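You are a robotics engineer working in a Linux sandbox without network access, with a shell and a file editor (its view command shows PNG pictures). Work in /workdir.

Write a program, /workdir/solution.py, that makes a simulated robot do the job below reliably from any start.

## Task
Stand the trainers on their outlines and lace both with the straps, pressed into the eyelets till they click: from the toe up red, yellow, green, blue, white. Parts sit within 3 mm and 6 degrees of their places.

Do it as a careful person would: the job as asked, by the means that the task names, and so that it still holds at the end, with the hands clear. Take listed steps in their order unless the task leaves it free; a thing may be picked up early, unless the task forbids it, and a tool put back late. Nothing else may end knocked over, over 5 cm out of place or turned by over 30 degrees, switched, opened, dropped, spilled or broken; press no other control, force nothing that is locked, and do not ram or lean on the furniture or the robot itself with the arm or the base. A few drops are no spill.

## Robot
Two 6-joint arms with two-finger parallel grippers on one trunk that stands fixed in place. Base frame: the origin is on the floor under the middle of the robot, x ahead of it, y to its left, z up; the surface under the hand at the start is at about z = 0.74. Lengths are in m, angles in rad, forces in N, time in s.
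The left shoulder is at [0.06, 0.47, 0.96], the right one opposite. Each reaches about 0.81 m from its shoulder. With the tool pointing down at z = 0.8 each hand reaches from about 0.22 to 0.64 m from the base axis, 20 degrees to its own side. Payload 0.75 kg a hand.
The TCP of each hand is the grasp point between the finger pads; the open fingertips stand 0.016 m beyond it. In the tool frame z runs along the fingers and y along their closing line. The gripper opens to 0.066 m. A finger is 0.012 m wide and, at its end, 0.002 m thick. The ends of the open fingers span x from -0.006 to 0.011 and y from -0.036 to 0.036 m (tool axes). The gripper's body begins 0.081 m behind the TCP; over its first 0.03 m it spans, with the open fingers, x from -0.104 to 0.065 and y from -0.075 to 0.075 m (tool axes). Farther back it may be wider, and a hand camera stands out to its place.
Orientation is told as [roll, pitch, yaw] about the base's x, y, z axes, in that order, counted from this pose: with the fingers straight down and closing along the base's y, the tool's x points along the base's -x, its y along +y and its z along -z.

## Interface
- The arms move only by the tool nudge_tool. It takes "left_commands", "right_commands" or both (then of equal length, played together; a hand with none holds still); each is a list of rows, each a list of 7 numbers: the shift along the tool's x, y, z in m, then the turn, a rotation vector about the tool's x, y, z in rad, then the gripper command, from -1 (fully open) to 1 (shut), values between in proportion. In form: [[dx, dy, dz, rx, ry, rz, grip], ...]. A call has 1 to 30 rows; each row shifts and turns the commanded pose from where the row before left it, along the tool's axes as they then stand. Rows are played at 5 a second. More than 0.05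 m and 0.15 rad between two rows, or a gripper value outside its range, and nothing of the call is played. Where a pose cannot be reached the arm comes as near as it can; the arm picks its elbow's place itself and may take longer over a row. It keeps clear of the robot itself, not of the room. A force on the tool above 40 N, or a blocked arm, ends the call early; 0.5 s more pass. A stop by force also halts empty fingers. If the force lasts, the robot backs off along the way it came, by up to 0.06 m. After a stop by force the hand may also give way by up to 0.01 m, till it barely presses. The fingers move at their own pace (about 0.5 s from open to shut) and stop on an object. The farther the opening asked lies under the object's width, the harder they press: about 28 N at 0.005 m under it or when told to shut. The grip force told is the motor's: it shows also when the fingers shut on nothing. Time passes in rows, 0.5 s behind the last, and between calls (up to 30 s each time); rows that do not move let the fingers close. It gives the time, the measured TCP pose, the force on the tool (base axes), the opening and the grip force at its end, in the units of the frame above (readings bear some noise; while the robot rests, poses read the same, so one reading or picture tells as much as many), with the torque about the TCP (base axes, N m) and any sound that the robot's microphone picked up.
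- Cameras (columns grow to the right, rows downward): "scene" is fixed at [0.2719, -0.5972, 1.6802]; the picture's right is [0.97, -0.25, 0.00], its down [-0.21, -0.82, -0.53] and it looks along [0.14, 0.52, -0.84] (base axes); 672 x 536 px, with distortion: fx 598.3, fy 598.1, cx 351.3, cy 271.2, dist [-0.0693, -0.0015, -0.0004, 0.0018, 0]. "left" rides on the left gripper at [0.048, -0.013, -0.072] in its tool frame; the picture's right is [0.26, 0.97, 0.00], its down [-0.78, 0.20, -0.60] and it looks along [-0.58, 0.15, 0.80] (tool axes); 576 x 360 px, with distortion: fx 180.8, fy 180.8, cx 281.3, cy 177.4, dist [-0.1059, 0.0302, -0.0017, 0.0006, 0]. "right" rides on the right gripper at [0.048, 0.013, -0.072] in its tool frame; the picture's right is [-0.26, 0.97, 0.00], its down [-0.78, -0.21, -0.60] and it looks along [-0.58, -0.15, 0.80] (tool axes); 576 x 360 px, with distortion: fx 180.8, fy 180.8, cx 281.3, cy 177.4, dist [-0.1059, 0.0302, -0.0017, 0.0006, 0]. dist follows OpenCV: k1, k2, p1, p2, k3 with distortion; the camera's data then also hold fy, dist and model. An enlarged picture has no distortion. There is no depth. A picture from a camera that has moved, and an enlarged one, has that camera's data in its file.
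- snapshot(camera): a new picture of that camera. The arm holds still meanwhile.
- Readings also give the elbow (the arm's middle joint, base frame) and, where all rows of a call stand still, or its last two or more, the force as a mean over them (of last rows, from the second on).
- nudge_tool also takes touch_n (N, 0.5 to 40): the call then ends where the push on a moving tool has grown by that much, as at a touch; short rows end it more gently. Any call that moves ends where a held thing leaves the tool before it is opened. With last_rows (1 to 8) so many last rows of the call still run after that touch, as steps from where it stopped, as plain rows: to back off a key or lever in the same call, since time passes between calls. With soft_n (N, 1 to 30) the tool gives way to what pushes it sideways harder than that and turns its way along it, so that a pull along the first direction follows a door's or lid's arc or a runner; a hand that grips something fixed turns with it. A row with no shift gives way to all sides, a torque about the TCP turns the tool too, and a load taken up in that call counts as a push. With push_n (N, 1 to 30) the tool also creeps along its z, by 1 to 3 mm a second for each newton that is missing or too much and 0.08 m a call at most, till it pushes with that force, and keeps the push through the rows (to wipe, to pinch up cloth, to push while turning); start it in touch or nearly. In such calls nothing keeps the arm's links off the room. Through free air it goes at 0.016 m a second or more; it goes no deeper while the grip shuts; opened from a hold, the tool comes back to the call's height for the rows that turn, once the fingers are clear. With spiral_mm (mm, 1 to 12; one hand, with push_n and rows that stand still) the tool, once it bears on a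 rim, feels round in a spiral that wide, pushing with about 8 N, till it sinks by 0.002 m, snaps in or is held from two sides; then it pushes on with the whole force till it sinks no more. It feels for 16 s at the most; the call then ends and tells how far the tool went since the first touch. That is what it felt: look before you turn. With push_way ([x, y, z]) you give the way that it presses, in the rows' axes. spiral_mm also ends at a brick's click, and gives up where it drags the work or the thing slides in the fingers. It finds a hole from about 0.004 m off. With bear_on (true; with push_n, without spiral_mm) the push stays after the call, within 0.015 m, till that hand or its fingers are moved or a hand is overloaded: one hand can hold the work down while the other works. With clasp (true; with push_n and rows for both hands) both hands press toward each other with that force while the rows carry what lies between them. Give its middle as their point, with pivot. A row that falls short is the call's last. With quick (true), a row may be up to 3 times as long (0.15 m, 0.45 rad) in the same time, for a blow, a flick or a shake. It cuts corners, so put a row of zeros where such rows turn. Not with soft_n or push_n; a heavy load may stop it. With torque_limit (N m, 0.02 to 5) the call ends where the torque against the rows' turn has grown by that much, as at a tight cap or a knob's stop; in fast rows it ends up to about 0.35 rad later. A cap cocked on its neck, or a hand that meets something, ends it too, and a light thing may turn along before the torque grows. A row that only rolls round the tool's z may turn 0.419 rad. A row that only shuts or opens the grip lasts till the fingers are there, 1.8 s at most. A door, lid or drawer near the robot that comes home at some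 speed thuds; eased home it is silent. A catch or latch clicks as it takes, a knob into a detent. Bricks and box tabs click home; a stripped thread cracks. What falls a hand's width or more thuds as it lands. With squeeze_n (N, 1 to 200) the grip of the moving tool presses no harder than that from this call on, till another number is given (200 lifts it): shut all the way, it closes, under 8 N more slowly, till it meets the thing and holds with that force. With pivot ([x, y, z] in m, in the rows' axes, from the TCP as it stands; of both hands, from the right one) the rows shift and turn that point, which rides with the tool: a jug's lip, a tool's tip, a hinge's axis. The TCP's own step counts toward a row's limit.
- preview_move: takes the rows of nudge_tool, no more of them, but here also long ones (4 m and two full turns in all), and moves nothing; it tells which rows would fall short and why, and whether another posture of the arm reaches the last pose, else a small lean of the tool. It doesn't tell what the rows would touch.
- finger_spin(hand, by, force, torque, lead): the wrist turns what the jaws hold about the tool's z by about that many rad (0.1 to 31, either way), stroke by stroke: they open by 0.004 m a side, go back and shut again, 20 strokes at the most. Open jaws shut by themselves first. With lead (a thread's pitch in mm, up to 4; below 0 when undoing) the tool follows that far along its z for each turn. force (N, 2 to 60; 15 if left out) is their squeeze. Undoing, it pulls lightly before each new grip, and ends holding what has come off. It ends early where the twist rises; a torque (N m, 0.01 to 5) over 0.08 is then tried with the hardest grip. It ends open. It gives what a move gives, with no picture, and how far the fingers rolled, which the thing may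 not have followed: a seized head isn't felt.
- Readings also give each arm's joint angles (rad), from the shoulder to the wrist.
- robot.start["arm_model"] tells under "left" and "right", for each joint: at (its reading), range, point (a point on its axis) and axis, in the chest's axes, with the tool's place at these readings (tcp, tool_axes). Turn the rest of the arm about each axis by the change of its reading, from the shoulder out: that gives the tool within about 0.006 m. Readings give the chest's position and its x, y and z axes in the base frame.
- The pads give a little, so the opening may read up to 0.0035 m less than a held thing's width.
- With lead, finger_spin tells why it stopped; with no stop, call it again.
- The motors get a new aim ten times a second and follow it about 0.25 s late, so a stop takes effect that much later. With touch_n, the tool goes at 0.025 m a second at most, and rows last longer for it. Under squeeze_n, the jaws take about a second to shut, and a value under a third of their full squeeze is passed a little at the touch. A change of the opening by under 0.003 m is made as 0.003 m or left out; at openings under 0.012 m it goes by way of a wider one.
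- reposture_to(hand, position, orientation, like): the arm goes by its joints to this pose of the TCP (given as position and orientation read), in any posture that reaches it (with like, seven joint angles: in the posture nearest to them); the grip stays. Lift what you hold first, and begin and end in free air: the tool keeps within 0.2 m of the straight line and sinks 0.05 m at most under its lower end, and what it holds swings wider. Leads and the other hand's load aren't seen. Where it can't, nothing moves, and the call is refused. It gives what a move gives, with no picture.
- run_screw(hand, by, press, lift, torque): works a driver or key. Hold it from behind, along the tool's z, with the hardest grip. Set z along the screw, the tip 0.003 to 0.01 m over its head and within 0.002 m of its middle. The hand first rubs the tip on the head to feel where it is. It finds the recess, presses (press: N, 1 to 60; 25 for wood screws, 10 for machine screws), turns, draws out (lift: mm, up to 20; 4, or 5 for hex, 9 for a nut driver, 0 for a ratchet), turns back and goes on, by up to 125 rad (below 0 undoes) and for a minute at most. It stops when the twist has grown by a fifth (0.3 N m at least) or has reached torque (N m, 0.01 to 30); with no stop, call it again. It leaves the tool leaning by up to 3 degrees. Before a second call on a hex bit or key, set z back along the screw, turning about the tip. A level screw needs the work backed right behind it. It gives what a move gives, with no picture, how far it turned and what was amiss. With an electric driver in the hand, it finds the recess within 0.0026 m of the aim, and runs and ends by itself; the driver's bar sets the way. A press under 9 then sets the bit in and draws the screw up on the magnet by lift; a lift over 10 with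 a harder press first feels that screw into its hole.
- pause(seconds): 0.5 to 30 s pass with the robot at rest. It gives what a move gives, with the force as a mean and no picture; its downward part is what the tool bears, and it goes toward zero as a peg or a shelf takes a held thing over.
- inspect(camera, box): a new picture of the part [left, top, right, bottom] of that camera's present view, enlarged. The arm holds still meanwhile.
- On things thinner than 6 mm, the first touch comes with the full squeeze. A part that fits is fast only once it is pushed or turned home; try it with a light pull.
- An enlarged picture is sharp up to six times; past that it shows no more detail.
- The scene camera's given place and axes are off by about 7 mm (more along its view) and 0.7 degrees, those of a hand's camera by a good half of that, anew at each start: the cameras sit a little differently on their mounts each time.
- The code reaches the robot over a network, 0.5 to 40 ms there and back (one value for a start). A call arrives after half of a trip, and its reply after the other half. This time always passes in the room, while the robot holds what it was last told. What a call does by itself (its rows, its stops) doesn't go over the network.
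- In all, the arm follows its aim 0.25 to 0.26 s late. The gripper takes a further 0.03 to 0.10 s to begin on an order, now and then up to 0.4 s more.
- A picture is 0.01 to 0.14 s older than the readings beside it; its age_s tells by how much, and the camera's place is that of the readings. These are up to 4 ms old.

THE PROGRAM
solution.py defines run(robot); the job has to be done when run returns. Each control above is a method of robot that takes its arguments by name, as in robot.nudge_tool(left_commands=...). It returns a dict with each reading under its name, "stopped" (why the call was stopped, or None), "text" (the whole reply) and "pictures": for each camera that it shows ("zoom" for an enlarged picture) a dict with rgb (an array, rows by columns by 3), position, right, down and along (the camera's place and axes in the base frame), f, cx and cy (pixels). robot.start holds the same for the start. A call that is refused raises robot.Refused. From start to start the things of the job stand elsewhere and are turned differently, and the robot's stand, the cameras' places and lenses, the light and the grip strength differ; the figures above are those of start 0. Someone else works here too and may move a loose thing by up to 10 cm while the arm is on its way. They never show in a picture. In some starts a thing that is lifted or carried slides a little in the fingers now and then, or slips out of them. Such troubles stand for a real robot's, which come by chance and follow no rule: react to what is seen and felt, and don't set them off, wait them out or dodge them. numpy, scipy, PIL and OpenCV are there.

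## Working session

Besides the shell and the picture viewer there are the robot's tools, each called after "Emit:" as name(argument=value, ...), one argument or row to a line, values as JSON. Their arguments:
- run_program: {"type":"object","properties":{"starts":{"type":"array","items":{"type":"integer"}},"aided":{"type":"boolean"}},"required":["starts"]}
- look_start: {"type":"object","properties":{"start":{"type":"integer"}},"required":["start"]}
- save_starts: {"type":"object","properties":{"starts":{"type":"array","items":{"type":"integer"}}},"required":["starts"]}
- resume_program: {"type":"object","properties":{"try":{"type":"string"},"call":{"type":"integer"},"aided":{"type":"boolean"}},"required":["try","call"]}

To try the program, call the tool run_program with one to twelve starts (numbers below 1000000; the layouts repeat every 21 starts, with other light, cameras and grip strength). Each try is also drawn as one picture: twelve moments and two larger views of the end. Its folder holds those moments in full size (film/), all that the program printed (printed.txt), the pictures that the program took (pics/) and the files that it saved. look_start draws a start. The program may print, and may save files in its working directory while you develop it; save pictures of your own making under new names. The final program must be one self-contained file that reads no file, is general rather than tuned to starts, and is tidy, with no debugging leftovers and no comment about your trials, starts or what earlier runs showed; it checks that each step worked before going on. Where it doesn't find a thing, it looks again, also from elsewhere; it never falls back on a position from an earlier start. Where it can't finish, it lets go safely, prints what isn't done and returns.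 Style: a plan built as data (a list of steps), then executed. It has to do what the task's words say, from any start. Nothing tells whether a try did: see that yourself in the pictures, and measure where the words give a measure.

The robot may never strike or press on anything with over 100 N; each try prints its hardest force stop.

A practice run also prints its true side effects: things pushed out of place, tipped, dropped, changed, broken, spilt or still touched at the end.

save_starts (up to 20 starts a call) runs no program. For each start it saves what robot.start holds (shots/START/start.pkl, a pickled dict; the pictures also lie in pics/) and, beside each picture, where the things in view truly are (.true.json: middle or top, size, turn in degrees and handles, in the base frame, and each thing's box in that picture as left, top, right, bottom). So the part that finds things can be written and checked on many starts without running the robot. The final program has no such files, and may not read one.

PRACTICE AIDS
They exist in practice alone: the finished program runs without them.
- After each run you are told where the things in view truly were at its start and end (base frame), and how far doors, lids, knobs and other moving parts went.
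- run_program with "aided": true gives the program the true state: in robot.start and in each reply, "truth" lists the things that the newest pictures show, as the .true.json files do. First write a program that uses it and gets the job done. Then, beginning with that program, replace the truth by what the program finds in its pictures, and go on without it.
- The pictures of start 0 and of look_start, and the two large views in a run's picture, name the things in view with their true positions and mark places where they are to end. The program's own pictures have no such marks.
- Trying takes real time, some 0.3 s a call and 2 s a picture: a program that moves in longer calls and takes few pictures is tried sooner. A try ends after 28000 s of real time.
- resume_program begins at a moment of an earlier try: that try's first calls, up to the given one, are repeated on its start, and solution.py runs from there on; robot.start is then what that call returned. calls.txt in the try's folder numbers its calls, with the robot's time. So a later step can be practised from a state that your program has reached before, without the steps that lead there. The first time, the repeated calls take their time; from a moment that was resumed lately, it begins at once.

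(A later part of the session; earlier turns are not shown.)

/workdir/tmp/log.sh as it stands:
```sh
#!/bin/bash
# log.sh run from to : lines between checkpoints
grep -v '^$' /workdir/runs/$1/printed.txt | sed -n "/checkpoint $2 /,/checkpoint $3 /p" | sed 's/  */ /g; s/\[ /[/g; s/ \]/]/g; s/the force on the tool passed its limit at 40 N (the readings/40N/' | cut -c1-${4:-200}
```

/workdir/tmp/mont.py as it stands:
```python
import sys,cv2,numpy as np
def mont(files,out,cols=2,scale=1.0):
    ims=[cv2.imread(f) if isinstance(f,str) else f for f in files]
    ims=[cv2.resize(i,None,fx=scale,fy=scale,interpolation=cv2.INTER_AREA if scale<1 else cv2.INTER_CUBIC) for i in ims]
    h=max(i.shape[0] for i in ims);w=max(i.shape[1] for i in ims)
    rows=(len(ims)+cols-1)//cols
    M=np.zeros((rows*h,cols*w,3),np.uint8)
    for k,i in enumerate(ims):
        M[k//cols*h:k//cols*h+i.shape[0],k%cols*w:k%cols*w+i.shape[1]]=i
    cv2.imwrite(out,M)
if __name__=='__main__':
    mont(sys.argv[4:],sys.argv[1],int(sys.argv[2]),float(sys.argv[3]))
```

View /workdir/runs/019_start2/film.png

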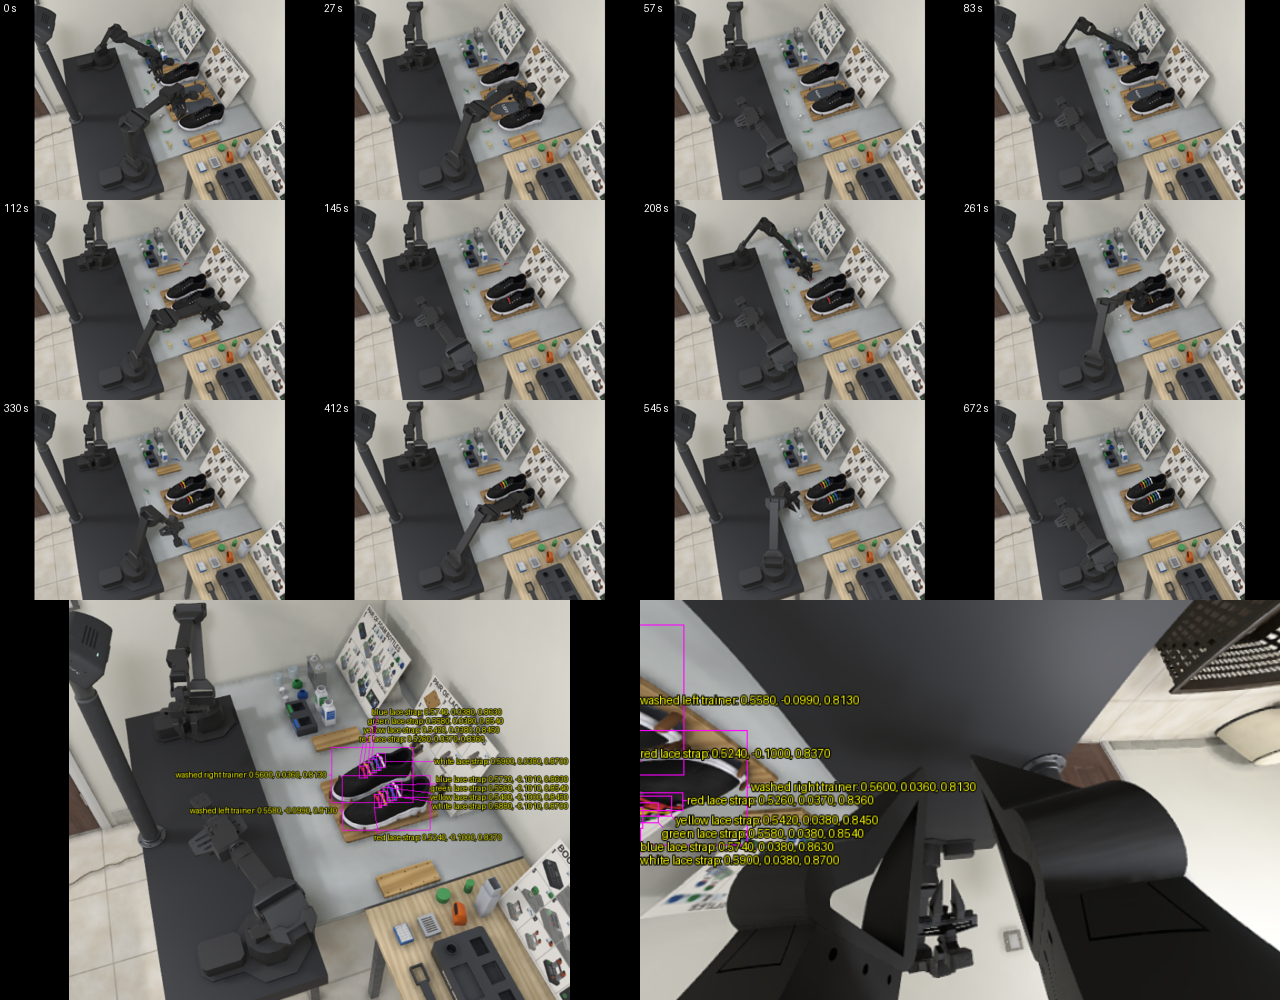

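```bash
cd /workdir; bash tmp/log.sh 019_start0 10 11 190 | head -50; echo; bash tmp/log.sh 019_start0 12 14 190 | cut -c1-170 | head -110
```

```text
== checkpoint 10 call 312 t 401.2
406s scene_hints blue strap of the left trainer [[(0.351), (-0.149)]]
410s seek_near True sup 0.98/175 [0.349 -0.15 0.743] yaw-176 up[-0.07 1. 0.01]
410s choose_grasp L-ends slant46 lean0 flip-1 askew0 trouble 0.09
416s track True sup 0.97/234 [0.5 7.2 -46.6] [0.3 0.3 0.1]
418s track True sup 0.98/207 [0.7 1. -20.3] [0.3 -0.3 -0.]
419s track True sup 0.97/193 [-0.5 0.3 -13.6] [0.2 -0.1 -0.2]
423s check_hold True w15.0 sup 0.98/120 [0.2 -0.6 -2.9] [0.4 -0.1 0.4]
423s take True w15.0
433s measure [1.3 12.6 31.1] [0.7 0.1 0.5] shoe [2. 2.8 -3.] [0.3 -0.4 -0.4] hold True w15.0 sup 0.60/77 [0.2 -0.5 -2.] [1.2 0.1 0.3]
435s measure [3. 3.5 12.2] [-0.2 1. 0.] shoe [1.7 2.7 -3.5] [0.3 -0.4 -0.4] hold True w15.0 sup 0.60/78 [0.1 -0.4 -1.6] [0.9 0.5 0.3]
437s measure [3.2 -0.3 10.5] [-0.5 0.7 -0.3] shoe [1.7 3. -3.6] [0.3 -0.3 -0.4] hold True w15.0 sup 0.61/80 [0.1 -0.5 -1.7] [0.5 0.7 0.1]
438s measure [1.4 -3.2 11.4] [-0.1 0.3 -0.2] shoe [1.5 3. -3.7] [0.4 -0.3 -0.4] hold True w15.0 sup 0.56/73 [0. -0.5 -1.6] [0.6 0.8 -0.1]
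439s measure [2. -2.6 11.3] [-0.6 0.2 0.1] shoe [1.4 3.1 -3.4] [0.5 -0.3 -0.4] hold True w15.0 sup 0.56/75 [-0. -0.6 -1.4] [0. 1. 0.]
441s measure [3.5 0.9 11.] [0.2 1. -0.3] shoe [1.5 2.8 -3.5] [0.4 -0.2 -0.3] hold True w15.0 sup 0.44/58 [-0.1 -0.1 -0.3] [0.3 2.2 -0.1]
443s measure [4.8 -1.6 6.] [1.7 2.1 -1.6] shoe [1.5 3.1 -3.4] [0.5 -0.2 -0.3] hold True w15.0 sup 0.59/72 [-0.7 0.3 -1.2] [3. 4. -1.8]
447s measure [3. 3.7 16.7] [0.4 0.1 -0.6] shoe [1.5 3. -3.] [0.5 -0.1 -0.4] hold True w15.0 sup 0.59/72 [-0.7 0.4 -1.2] [3.6 4. -2.2]
448s measure [3.7 0.3 14.1] [-0.3 -0. -0.2] shoe [1.6 3. -2.8] [0.4 -0.1 -0.4] hold True w15.0 sup 0.60/74 [-0.7 0.4 -1.2] [3.7 4. -2.3]
449s measure [3. -0.4 11.4] [-0. 0.3 0.3] shoe [1.5 2.9 -3.2] [0.4 -0. -0.4] hold True w15.0 sup 0.56/69 [-0.6 0.5 -0.9] [3.8 3.9 -2.2]
451s measure [2.6 -1.8 11.3] [-0.3 -0.2 -0.3] shoe [1.7 3.1 -2.9] [0.4 -0. -0.4] hold True w15.0 sup 0.54/65 [-0.7 0.6 -0.9] [3.9 3.8 -2.2]
452s measure [3.8 -1.3 8.9] [-0.1 0.1 -0.] shoe [1.3 3.2 -3.1] [0.4 0. -0.4] hold True w15.0 sup 0.52/64 [-0.6 0.5 -0.9] [3.9 3.8 -2.2]
454s measure [4.3 -1.8 7.6] [-0.5 0.7 0.4] shoe [1.2 2.6 -2.8] [0.3 0.1 -0.5] hold True w15.0 sup 0.54/65 [-0.7 0.7 -0.9] [4.3 4.2 -2.4]
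458s measure [6.5 3.5 20.6] [-0.2 0.5 -0.1] shoe [1. 2.7 -2.9] [0.2 0.2 -0.5] hold True w15.0 sup 0.55/67 [-0.8 0.5 -1.3] [4.3 4.6 -2.7]
460s measure [1.3 -0.5 10.7] [-0.5 0.2 -0.1] shoe [1.3 2.5 -3.4] [0.3 0.2 -0.5] hold True w15.0 sup 0.60/72 [-0.7 0.6 -1.] [3.9 4.3 -2.5]
461s measure [2.6 -1.1 10.9] [0.2 0.2 0.1] shoe [1. 2.9 -2.7] [0.3 0.2 -0.5] hold True w15.0 sup 0.53/66 [-0.8 0.7 -0.8] [4.2 4.2 -2.5]
462s measure [4.1 -0.5 10.6] [0. 0.2 -0.1] shoe [0.9 3.1 -2.8] [0.3 0.2 -0.4] hold True w15.0 sup 0.52/64 [-0.8 0.6 -0.9] [4.1 4.3 -2.5]
464s measure [4.1 -1. 11.3] [-0.3 0.2 -0.1] shoe [0.8 3.2 -3.] [0.3 0.2 -0.4] hold True w15.0 sup 0.56/68 [-0.7 0.6 -1.] [4.1 4.2 -2.5]
466s measure [4.1 -2.4 7.7] [0. 0.6 0.1] shoe [1.2 2.7 -3.] [0.3 0.3 -0.4] hold True w15.0 sup 0.57/69 [-0.8 0.8 -0.8] [5.1 4.4 -2.8]
470s measure [3.8 1.5 18.5] [-0.4 0.1 0.3] shoe [0.7 2.8 -2.6] [0.3 0.3 -0.5] hold True w15.0 sup 0.64/76 [-0.8 0.7 -1.2] [4.9 4.6 -2.7]
471s measure [2.4 -1.5 13.9] [-0. 0.1 -0.2] shoe [1. 3.2 -2.7] [0.3 0.3 -0.5] hold True w15.0 sup 0.60/72 [-0.7 0.7 -1.1] [5.1 4.3 -2.7]
473s measure [4.5 -0.6 13.2] [-0.1 0.1 -0.2] shoe [1.1 2.6 -2.9] [0.3 0.3 -0.5] hold True w15.0 sup 0.55/67 [-0.7 0.7 -1.1] [5.2 4.5 -2.8]
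474s measure [2.7 -1.2 10.] [-0.4 -0.2 0.4] shoe [0.7 3. -2.8] [0.3 0.3 -0.5] hold True w15.0 sup 0.57/68 [-0.7 0.7 -1.] [4.9 4.1 -2.6]
475s measure [3.6 0.1 8.2] [0.2 -0.1 0.4] shoe [0.8 2.8 -2.8] [0.3 0.3 -0.4] hold True w15.0 sup 0.54/65 [-0.7 0.7 -1.] [5.1 4. -2.5]
477s measure [3.9 -0. 7.6] [1.6 2.1 -0.8] shoe [1. 2.7 -2.8] [0.3 0.3 -0.4] hold True w15.2 sup 0.56/66 [-0.7 1.6 0.] [7.3 6. -3.4]
481s measure [1.5 1.5 18.1] [-0.6 0.5 -0.3] shoe [0.6 3.4 -2.1] [0.2 0.4 -0.4] hold True w15.0 sup 0.64/75 [-0.6 1.4 -0.3] [7.2 6.5 -3.3]
482s measure [4.8 -0. 13.] [2.1 -3.1 2.2] shoe [0.8 2.9 -2.5] [0.2 0.4 -0.6] hold True w15.0 sup 0.69/79 [-0.5 1.9 0.] [9.4 3.1 -1.4]
484s measure [3.7 -0.7 12.5] [-0.9 -0.8 0.1] shoe [0.6 2.6 -2.5] [0.1 0.4 -0.7] hold True w15.0 sup 0.76/87 [-0.5 1.8 0.1] [8.6 2.5 -1.4]
485s measure [3.8 -0.5 8.9] [0.2 0.2 0.2] shoe [0.7 2.6 -2.7] [0.1 0.4 -0.6] hold True w15.0 sup 0.66/77 [-0.5 1.8 0.] [8.7 2.4 -1.3]
486s measure [2.7 -2. 10.7] [-0.4 0.2 -0.2] shoe [0.4 2.6 -2.9] [0.1 0.5 -0.6] hold True w15.0 sup 0.74/85 [-0.6 1.8 -0.1] [8.7 2.5 -1.4]
488s measure [4. -2.5 7.9] [-1.2 0.1 0.6] shoe [0.6 2.2 -2.7] [0. 0.5 -0.6] hold True w15.0 sup 0.73/83 [-0.6 1.9 0.1] [8.7 2.4 -1.3]
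492s measure [3.6 1.8 19.4] [-1.1 -0. -0.5] shoe [0.5 2.5 -2.7] [-0. 0.5 -0.7] hold True w15.0 sup 0.75/86 [-0.6 1.7 0.] [8.1 2.5 -1.5]
494s measure [1.9 -2. 10.] [0.4 0.2 0.1] shoe [0.3 2.3 -2.7] [-0. 0.5 -0.6] hold True w15.0 sup 0.77/88 [-0.6 1.8 -0.1] [8.7 2.7 -1.5]
495s measure [1.6 -0.7 10.4] [-0.3 0.3 -0.2] shoe [0.2 2.6 -2.8] [0.1 0.5 -0.6] hold True w15.0 sup 0.76/87 [-0.6 1.7 -0.2] [8.7 2.9 -1.5]
496s measure [2.4 -0.2 10.9] [-0.5 0.1 -0.] shoe [0.6 2.6 -2.4] [0. 0.5 -0.6] hold True w15.0 sup 0.74/85 [-0.6 1.7 -0.1] [8.4 2.7 -1.5]
497s measure [2. -1.5 9.6] [-0.2 0.2 -0.2] shoe [0.2 2.2 -2.6] [0. 0.5 -0.6] hold True w15.0 sup 0.75/87 [-0.6 1.7 -0.2] [8.7 2.9 -1.5]
499s measure [1.9 -2.1 8.] [1.7 -0.1 -0.5] shoe [0.6 2.5 -2.5] [-0. 0.5 -0.6] hold True w15.0 sup 0.81/90 [-0.6 2.3 -0.1] [11.4 2.9 -1.7]
501s thread False [0. -2.1 23.] [1.9 -0.2 -0.5] F[0. -2.3 -9.5]
STEP FAILED 10 the blue strap of the left trainer did not click in
== checkpoint 11 call 416 t 505.9

== checkpoint 12 call 509 t 633.1
638s scene_hints white strap of the left trainer [[(0.363), (-0.337)], [(0.186), (-0.178)], [(0.417), (-0.448)], [(0.186), (-0.087)]]
643s seek_near True sup 0.94/174 [0.364 -0.343 0.744] yaw43 up[0.68 -0.73 0.01]
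643s choose_grasp S-hgt slant90 lean-15 flip-1 askew0 trouble 0.00
646s track True sup 0.95/149 [-3.3 -1.2 -48.4] [-0.3 -0.8 -0.2]
647s track True sup 0.91/146 [-2. -1.6 -24.4] [-0.5 -0.3 -0.1]
648s track True sup 0.93/155 [-1.4 -1.1 -14.5] [0.1 -0.2 -0.3]
650s track True sup 0.88/153 [-0.9 -0.2 -9.7] [-0.4 -0.2 -0.2]
654s check_hold True w9.9 sup 0.59/74 [-1.3 -0.4 0.1] [-0.3 0.1 -0.7]
654s take True w9.9
665s check_hold True w9.9 sup 0.76/94 [-1.3 -0.4 0.2] [2. -0.2 -1.]
671s put_aside True [0.484 -0.226 0.744] yaw-100 up[-0.99 0.17 0.]
671s choose_grasp L-ends slant60 lean0 flip1 askew0 trouble 0.00
682s track True sup 0.91/268 [-0.7 4.6 -45.8] [0.1 0.8 0.9]
683s track True sup 0.85/257 [1.3 -3.9 -22.4] [0. 0.8 0.]
684s track True sup 0.88/267 [0.5 -0.7 -13.2] [0.2 0.9 -0.]
688s check_hold True w15.0 sup 0.81/256 [0. 0.4 -0.9] [2. -1.5 1.4]
688s take True w15.0
696s measure [1.7 11.2 25.5] [-0.3 0. -0.3] shoe [0.6 2.5 -2.5] [-0. 0.5 -0.6] hold True w15.0 sup 0.87/216 [0. 0.3 -1.] [1.5 -1.4 0.9]
698s measure [-0.3 4.1 15.3] [0.5 0.7 -0.1] shoe [0.6 2.5 -2.5] [-0. 0.5 -0.6] hold True w15.0 sup 0.80/226 [0. 0.3 -1.] [1.8 -1.4 1.]
699s measure [-0.6 -0.9 13.1] [0.3 -0.3 -0.2] shoe [0.6 2.5 -2.5] [-0. 0.5 -0.6] hold True w15.0 sup 0.81/226 [0. 0.3 -1.] [2.1 -1.4 1.]
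702s measure [1.2 -2.3 6.1] [0.4 0.7 -0.2] shoe [0.6 2.5 -2.5] [-0. 0.5 -0.6] hold True w15.0 sup 0.66/204 [-0.1 0.6 -0.9] [3. -0.6 0.7]
705s measure [0.2 2.7 17.3] [-0.5 0. -0.3] shoe [0.6 2.5 -2.5] [-0. 0.5 -0.6] hold True w15.0 sup 0.89/238 [-0.1 0.5 -1.] [2.4 -0.5 0.4]
707s measure [-0.2 1.5 11.] [1. 0.1 -0.1] shoe [0.6 2.5 -2.5] [-0. 0.5 -0.6] hold True w15.0 sup 0.78/232 [-0.1 0.4 -0.9] [3. -0.5 0.4]
708s measure [0.2 -1.3 12.3] [0.1 -0.2 0.2] shoe [0.6 2.5 -2.5] [-0. 0.5 -0.6] hold True w15.0 sup 0.85/241 [-0.1 0.5 -0.9] [3. -0.5 0.5]
710s measure [0.3 -1.3 6.1] [-0.3 0.7 -0.1] shoe [0.6 2.5 -2.5] [-0. 0.5 -0.6] hold True w15.0 sup 0.62/195 [-0.1 0.4 -0.9] [3.2 -0.3 0.1]
714s measure [0.8 3. 17.7] [-0.8 -0.1 -0.] shoe [0.6 2.5 -2.5] [-0. 0.5 -0.6] hold True w15.0 sup 0.90/238 [-0.1 0.4 -0.9] [2.3 -0.3 0.]
715s measure [-0.1 0.3 10.1] [0.7 0.3 0.5] shoe [0.6 2.5 -2.5] [-0. 0.5 -0.6] hold True w15.0 sup 0.77/237 [-0.2 0.5 -0.9] [2.9 -0.4 0.5]
717s measure [-0.9 -0.3 5.5] [-0.1 0.6 -0.3] shoe [0.6 2.5 -2.5] [-0. 0.5 -0.6] hold True w15.0 sup 0.62/192 [-0.1 0.5 -0.9] [3.2 -0.2 0.2]
721s measure [-0.3 4.3 16.7] [-0.9 0.1 -0.] shoe [0.6 2.5 -2.5] [-0. 0.5 -0.6] hold True w15.0 sup 0.91/249 [-0.2 0.5 -0.9] [2.5 -0.1 0.]
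722s measure [-1.6 0.1 11.7] [0.7 -0.1 0.2] shoe [0.6 2.5 -2.5] [-0. 0.5 -0.6] hold True w15.0 sup 0.81/234 [-0.2 0.5 -0.9] [3.2 -0.1 0.3]
723s measure [-1. -0.9 11.6] [0.2 0.3 0.5] shoe [0.6 2.5 -2.5] [-0. 0.5 -0.6] hold True w15.0 sup 0.82/237 [-0.2 0.6 -0.9] [3.3 -0.1 0.7]
725s measure [0. 0.6 8.5] [0.2 0.1 -0.4] shoe [0.6 2.5 -2.5] [-0. 0.5 -0.6] hold True w15.0 sup 0.72/225 [-0.2 0.5 -0.9] [3.4 -0.1 0.3]
726s measure [0.2 -0.3 5.5] [1.7 0.5 -0.5] shoe [0.6 2.5 -2.5] [-0. 0.5 -0.6] hold True w15.0 sup 0.60/190 [-0.2 1.4 -0.8] [5.6 0.1 0.]
730s measure [0.8 3.9 15.1] [-0.1 -0. 0.2] shoe [0.6 2.5 -2.5] [-0. 0.5 -0.6] hold True w15.0 sup 0.84/231 [-0.2 1.6 -0.8] [5.3 0.1 -0.]
732s measure [-1.1 0.1 9.7] [0.3 0.1 0.7] shoe [0.6 2.5 -2.5] [-0. 0.5 -0.6] hold True w15.0 sup 0.76/225 [-0.3 1.8 -0.8] [5.2 -0. 0.6]
734s measure [-0.1 -1.9 6.5] [-0.3 0.4 0.6] shoe [0.6 2.5 -2.5] [-0. 0.5 -0.6] hold True w15.0 sup 0.62/198 [-0.4 2.1 -0.7] [5.5 -0. 1.4]
737s measure [-1.2 3.8 17.8] [-0.7 0.2 -0.1] shoe [0.6 2.5 -2.5] [-0. 0.5 -0.6] hold True w15.0 sup 0.83/213 [-0.4 2.3 -0.8] [4.9 -0. 1.5]
739s measure [1. -2.4 10.1] [0.4 -0.1 -0.1] shoe [0.6 2.5 -2.5] [-0. 0.5 -0.6] hold True w15.0 sup 0.72/213 [-0.4 2.4 -0.8] [5.2 -0.1 1.7]
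740s measure [-0.4 -1.5 12.4] [-0.7 -0.1 -0.2] shoe [0.6 2.5 -2.5] [-0. 0.5 -0.6] hold True w15.0 sup 0.76/212 [-0.4 2.4 -0.8] [4.5 -0.1 1.6]
741s measure [0. -1.6 11.] [-0.1 -0.2 0.5] shoe [0.6 2.5 -2.5] [-0. 0.5 -0.6] hold True w15.0 sup 0.76/221 [-0.5 2.5 -0.8] [4.3 -0.1 1.9]
742s measure [-0. -0.9 10.7] [0.6 -0.2 -0.2] shoe [0.6 2.5 -2.5] [-0. 0.5 -0.6] hold True w15.0 sup 0.76/217 [-0.4 2.4 -0.8] [4.9 -0.1 1.8]
744s measure [0.8 -1. 5.7] [4.1 0.2 0.3] shoe [0.6 2.5 -2.5] [-0. 0.5 -0.6] hold True w15.0 sup 0.63/196 [-0.4 2.2 -0.7] [9.4 0.2 2.]
747s thread False [1.5 1.5 21.7] [3.9 0.2 0.4] F[2.8 2.7 -9.1]
STEP FAILED 12 the white strap of the left trainer did not click in
== checkpoint 13 call 609 t 751.4
756s scene_hints white strap of the right trainer [[(0.382), (0.138)], [(0.17), (-0.033)], [(0.551), (0.453)], [(0.45), (0.328)]]
762s seek_near True sup 0.93/175 [0.384 0.141 0.744] yaw-74 up[-0.96 -0.27 0.01]
762s choose_grasp L-ends slant60 lean0 flip1 askew0 trouble 0.00
768s track True sup 0.93/273 [2. 5.5 -46.2] [0.2 2. -0.9]
769s track True sup 0.92/274 [1. 2.5 -25.7] [0. 1.4 -0.5]
770s track True sup 0.88/259 [2. -0.7 -13.3] [0.1 0.8 -0.5]
771s track True sup 0.86/256 [1.9 -1. -7.7] [-0. 0.2 -0.1]
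775s check_hold True w15.0 sup 0.80/250 [-0.2 -0.5 -0.7] [1. -0.1 0.1]
775s take True w15.0
783s measure [0.3 12.7 25.1] [-0.6 0.1 -0.5] shoe [-0.4 -0.8 -1.8] [-0.1 -0.6 -0.5] hold True w15.0 sup 0.85/216 [0.1 -0.9 -0.8] [0. 0.1 -0.4]
784s measure [0.5 5.5 14.1] [-0.7 -0.2 -0.3] shoe [-0.1 -0.8 -1.9] [-0.1 -0.6 -0.4] hold True w15.0 sup 0.76/222 [0.1 -0.9 -0.8] [-0.9 0.1 -0.4]
786s measure [-1.1 -0.3 11.7] [0.4 0.1 0.2] shoe [-0. -0.7 -1.8] [-0. -0.6 -0.3] hold True w15.0 sup 0.79/236 [0.1 -1. -0.8] [-0.9 0.1 0.]
788s measure [-1.7 -2.1 5.2] [0.9 0.5 -0.5] shoe [0.4 -0.6 -1.7] [0. -0.6 -0.2] hold True w15.0 sup 0.81/248 [0. -0.7 -0.7] [0.1 0.2 -0.4]
792s measure [0.2 3.6 16.5] [0.1 0.3 -0.3] shoe [0.1 -0.8 -1.5] [0.1 -0.6 -0.1] hold True w15.0 sup 0.79/217 [0.1 -0.8 -0.8] [0.1 0.1 -0.4]
793s measure [1.7 0.6 14.4] [-0.3 -0.2 0.3] shoe [0.5 -0.8 -1.7] [0.1 -0.6 -0.1] hold True w15.0 sup 0.82/228 [0.1 -0.9 -0.8] [-0.2 0. -0.1]
794s measure [0.8 -0.3 8.6] [0.6 -0.1 -0.3] shoe [0.6 -0.6 -1.8] [0.1 -0.7 0.] hold True w15.0 sup 0.79/242 [-0. -0.6 -0.7] [0. 0.1 -0.2]
796s measure [-0.7 -1.8 1.] [1.3 0.3 0.3] shoe [0.6 -0.6 -1.8] [0.1 -0.7 0.] hold True w15.0 sup 0.58/182 [-0.1 -0.7 -0.7] [1.5 0. 0.2]
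798s note left snap F [3. -5.7 16.]
798s press None [-0.2 -0.9 -1.8] [1.4 -0. 0.2] F[3. -5.7 16.]
799s thread True [-0.8 -0.4 -1.2] [1.8 -0.3 0.2] F[-16.1 23.1 0.2]
803s is_seated False [0.4 -5.1 -0.9] [11.7 -1.1 4.2] sup 0.48/126
STEP FAILED 13 the white strap of the right trainer did not click in
== checkpoint 14 call 651 t 803.8
```

```bash
cd /workdir; for s in 0 1 2 3; do echo "start $s"; ls runs/019_start$s | grep '_eye' | sed 's/o[0-9]*_//; s/.jpg//; s/s_eye/:/' | tr '\n' ' ' | tail -c 900; echo; done; bash tmp/log.sh 019_start3 13 14 170 | tail -42
```

```text
start 0
:82_87 267:88_89 351:87_118 353:87_96 354:85_111 356:78_90 390:90_163 391:87_109 393:84_113 395:73_96 433:93_55 435:93_52 437:94_58 438:95_56 439:97_59 441:94_60 443:92_65 447:93_56 448:95_61 449:94_59 451:95_59 452:95_61 454:94_62 458:94_62 460:93_55 461:97_60 462:95_62 464:92_61 466:94_60 470:95_56 471:91_53 473:94_58 474:94_58 475:92_59 477:92_60 481:89_50 482:95_60 484:95_57 485:94_58 486:95_54 488:92_58 492:90_46 494:93_54 495:91_53 496:92_55 497:92_54 499:92_54 611:82_92 613:85_81 614:80_71 616:71_30 620:83_83 621:80_71 622:84_75 624:81_72 625:79_71 627:65_43 696:35_29 698:31_23 699:24_17 702:19_12 705:32_24 707:24_16 708:18_12 710:14_8 714:31_23 715:14_10 717:29_17 721:33_25 722:32_23 723:24_16 725:16_11 726:21_11 730:32_24 732:25_17 734:17_10 737:32_26 739:10_7 740:23_15 741:25_16 742:30_20 744:17_10 783:75_42 784:70_39 786:70_39 788:67_28 792:71_40 793:73_41 794:67_36 796:59_19 
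start 1
027:100_270 027:50_137 027:58_144 027:100_268 030:97_272 031:97_269 033:98_264 035:96_267 037:96_268 039:96_270 041:96_268 042:95_265 046:96_268 050:100_276 050:48_135 050:56_153 050:100_276 073:100_271 073:58_131 073:54_137 073:100_280 076:99_276 077:98_273 080:88_244 082:89_246 084:88_243 086:83_228 088:82_224 089:81_221 091:81_222 092:81_222 095:80_222 100:100_280 100:52_132 100:58_150 100:100_280 129:89_186 131:82_160 132:81_139 134:81_138 135:76_130 137:67_85 278:89_167 280:83_131 281:79_121 283:65_85 
start 2
027:100_264 027:68_140 027:50_140 027:100_279 030:97_272 031:97_271 034:94_249 036:92_243 038:94_247 040:93_245 041:94_247 042:93_245 043:93_245 046:94_247 051:100_280 051:49_138 051:58_162 051:100_280 073:100_271 073:59_131 073:48_134 073:100_279 076:98_274 078:96_256 081:82_226 082:81_226 084:81_225 087:81_224 088:81_224 092:79_219 097:100_280 097:45_127 097:61_170 097:99_277 128:89_162 129:90_135 130:87_99 132:89_80 217:89_182 218:79_153 220:76_122 222:76_82 256:88_166 257:95_147 259:75_112 261:64_74 294:92_147 296:88_146 297:84_135 299:87_80 335:83_146 337:85_115 338:83_121 340:67_83 373:86_110 374:86_97 376:82_89 378:66_73 439:87_97 441:79_89 442:80_78 444:84_26 517:85_92 519:84_91 520:78_74 522:69_33 560:80_45 562:77_43 563:75_42 565:64_21 647:77_43 649:73_41 651:70_39 653:55_23 656:73_41 658:68_38 660:58_19 
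start 3
64_144 075:100_252 078:97_270 080:95_242 081:93_228 084:80_206 085:79_200 087:78_197 090:78_197 091:78_198 092:77_196 094:79_199 096:77_196 098:69_177 103:61_172 103:100_280 103:49_136 103:100_280 134:85_105 136:88_119 137:87_85 138:90_65 140:92_70 144:83_87 146:88_88 147:89_67 148:93_77 218:90_185 220:86_168 221:87_117 223:82_85 330:91_153 332:82_122 334:86_131 336:81_71 393:92_153 395:88_132 396:88_129 397:88_105 398:89_87 400:82_74 441:84_109 442:87_122 444:84_81 446:86_74 480:90_104 481:87_89 483:90_80 484:89_70 485:88_70 487:84_67 524:93_52 525:93_52 527:89_50 528:91_51 529:93_52 530:93_52 532:91_51 591:86_96 593:81_76 594:80_73 596:74_48 631:71_40 632:73_41 634:62_35 636:45_15 721:61_34 723:45_25 724:36_20 726:26_10 730:46_26 732:34_19 734:22_10 738:36_20 739:34_19 741:26_10 744:46_26 746:32_18 748:32_12 751:39_22 753:34_19 754:23_13 755:32_18 757:23_7 761:54_30 762:29_16 764:27_8 
664s track False sup 0.30/53 [0.5 -0.6 -10.4] [0.2 0.3 0.2]
664s take False w26.9
672s seek_near True sup 0.92/169 [0.63 0.391 0.745] yaw148 up[0.53 0.85 -0.01]
672s choose_grasp S-ends slant114 lean0 flip-1 askew15 trouble 3.29
678s track True sup 0.93/164 [0.2 -1.9 -40.2] [-0.7 -1.1 -0.4]
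679s track True sup 0.98/105 [1.5 3.6 -25.8] [-0.5 0.1 -0.4]
680s track True sup 0.96/103 [-0.2 1.5 -14.1] [0.1 -0.2 0.1]
684s check_hold True w14.6 sup 0.93/50 [-1.3 0.1 -2.3] [0.2 5.6 0.7]
684s take True w14.6
693s check_hold True w14.6 sup 0.87/46 [-1.2 -0. -2.3] [0.3 5.5 0.8]
698s put_aside True [0.438 0.161 0.744] yaw100 up[0.99 0.17 0.01]
698s choose_grasp L-ends slant60 lean0 flip1 askew0 trouble 0.00
708s track True sup 0.91/259 [-0.9 -2.6 -42.9] [0.2 1.4 0.8]
709s track True sup 0.89/264 [-2.1 2.2 -18.6] [-0.4 1.7 0.2]
710s track True sup 0.89/263 [0.1 0.8 -14.7] [0.1 0.5 0.4]
715s check_hold True w14.8 sup 0.77/239 [0.3 0.5 -0.6] [21.1 0. -0.8]
715s take True w14.8
721s measure [3.4 10.9 29.9] [-1.1 -0.5 0.5] shoe [1.4 1.5 -1.2] [-0.2 -0.6 0.2] hold True w14.8 sup 0.69/129 [0.4 0.8 -0.6] [21. 0.1 -0.8]
723s measure [-1. 1.8 18.5] [-1.1 -0.1 -1.1] shoe [1.4 1.5 -1.2] [-0.2 -0.6 0.2] hold True w14.8 sup 0.78/183 [0.2 -0. -0.7] [20.2 -0.1 -1.6]
724s measure [-0.9 0.4 12.] [0.8 0.3 -0.5] shoe [1.4 1.5 -1.2] [-0.2 -0.6 0.2] hold True w14.8 sup 0.78/213 [0.3 0.3 -0.6] [21.1 -0.1 -2.1]
726s measure [-2.9 -0.6 6.1] [-1.9 -0.6 -0.5] shoe [1.4 1.5 -1.2] [-0.2 -0.6 0.2] hold True w14.8 sup 0.74/223 [0.5 0.4 -0.5] [20. -0.4 -2.5]
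730s measure [0.3 4.5 16.1] [0.2 -0. -0.] shoe [1.4 1.5 -1.2] [-0.2 -0.6 0.2] hold True w14.8 sup 0.75/187 [0.5 0.5 -0.6] [20.3 -0.4 -2.7]
732s measure [-1. -0.5 12.2] [0.5 0.1 -0.] shoe [1.4 1.5 -1.2] [-0.2 -0.6 0.2] hold True w14.8 sup 0.76/207 [0.5 0.5 -0.5] [20.8 -0.4 -2.6]
734s measure [-1.3 -2.1 6.8] [-0.7 0.3 0.2] shoe [1.4 1.5 -1.2] [-0.2 -0.6 0.2] hold True w14.8 sup 0.72/215 [0.4 0.2 -0.6] [20.8 -0.5 -2.3]
738s measure [0.7 3.3 18.5] [-1.2 0.5 -0.3] shoe [1.4 1.5 -1.2] [-0.2 -0.6 0.2] hold True w14.8 sup 0.75/176 [0.4 0.2 -0.6] [20. -0.4 -2.5]
739s measure [-0.1 0.5 12.5] [1.2 0.4 -0.2] shoe [1.4 1.5 -1.2] [-0.2 -0.6 0.2] hold True w14.8 sup 0.75/199 [0.5 0.4 -0.6] [21.2 -0.5 -2.4]
741s measure [-2.3 -1.7 5.4] [-2. -0.1 -0.1] shoe [1.4 1.5 -1.2] [-0.2 -0.6 0.2] hold True w14.8 sup 0.69/211 [0.5 0.4 -0.5] [20. -0.4 -2.5]
744s measure [-0.5 3.6 15.9] [0.1 0.2 -0.2] shoe [1.4 1.5 -1.2] [-0.2 -0.6 0.2] hold True w14.8 sup 0.78/193 [0.5 0.5 -0.6] [20.1 -0.4 -2.6]
746s measure [-1. -0.4 10.8] [2.5 0.1 -0.2] shoe [1.4 1.5 -1.2] [-0.2 -0.6 0.2] hold True w14.8 sup 0.70/195 [0.5 0.4 -0.5] [22.5 -0.4 -2.7]
748s measure [-2.8 -1.4 5.6] [-3.6 -0.1 -0.] shoe [1.4 1.5 -1.2] [-0.2 -0.6 0.2] hold True w14.8 sup 0.68/204 [0.5 0.6 -0.5] [19.8 -0.3 -2.7]
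751s measure [-0.2 3. 16.7] [0.4 0.1 -0.1] shoe [1.4 1.5 -1.2] [-0.2 -0.6 0.2] hold True w14.8 sup 0.77/191 [0.5 0.5 -0.5] [20.1 -0.3 -2.8]
753s measure [-0.5 -1.7 14.6] [-0.3 -0.5 -0.4] shoe [1.4 1.5 -1.2] [-0.2 -0.6 0.2] hold True w14.8 sup 0.75/192 [0.5 0.5 -0.5] [20.2 -0.3 -2.8]
754s measure [0.2 -1.3 10.1] [1.3 -0.2 0.3] shoe [1.4 1.5 -1.2] [-0.2 -0.6 0.2] hold True w14.8 sup 0.71/200 [0.5 0.4 -0.5] [21.3 -0.4 -2.6]
755s measure [-0.3 -0.7 10.3] [-1. 0.1 -0.1] shoe [1.4 1.5 -1.2] [-0.2 -0.6 0.2] hold True w14.8 sup 0.74/203 [0.5 0.5 -0.5] [20.2 -0.3 -2.7]
757s measure [-1.1 -1. 4.6] [-1.8 0.3 -0.] shoe [1.4 1.5 -1.2] [-0.2 -0.6 0.2] hold True w14.8 sup 0.59/181 [0.4 0.7 -0.5] [18.9 -0.2 -2.6]
761s measure [-0.5 3.6 18.9] [0.5 0.5 -0.3] shoe [1.4 1.5 -1.2] [-0.2 -0.6 0.2] hold True w14.8 sup 0.79/187 [0.4 0.6 -0.6] [19.6 -0.2 -2.7]
762s measure [-0.2 -0.6 12.8] [1.6 -0.2 0.2] shoe [1.4 1.5 -1.2] [-0.2 -0.6 0.2] hold True w14.8 sup 0.74/198 [0.4 0.5 -0.5] [21. -0.2 -2.5]
764s measure [-1.3 -0.9 3.8] [-2.5 -0. 0.1] shoe [1.4 1.5 -1.2] [-0.2 -0.6 0.2] hold True w14.8 sup 0.61/187 [0.4 0.7 -0.5] [19.1 -0.2 -2.3]
769s press None [0.1 -0.4 -2.8] [-1.9 0. 0.1] F[7. -11.9 26.6]
772s thread False [0.2 -0.7 11.5] [-1.7 -0. 0.4] F[11.7 -18. -9.8]
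STEP FAILED 13 the white strap of the right trainer did not click in
== checkpoint 14 call 610 t 775.8
```

```bash
cd /workdir; python tmp/mont.py tmp/a.png 3 0.75 runs/019_start3/o*_721s_eye* runs/019_start3/o*_724s_eye* runs/019_start3/o*_764s_eye* runs/019_start2/o*_647s_eye* runs/019_start2/o*_651s_eye* runs/019_start2/o*_653s_eye* runs/019_start0/o*_696s_eye* runs/019_start0/o*_699s_eye* runs/019_start0/o*_702s_eye*
```

```text
(no output)
```

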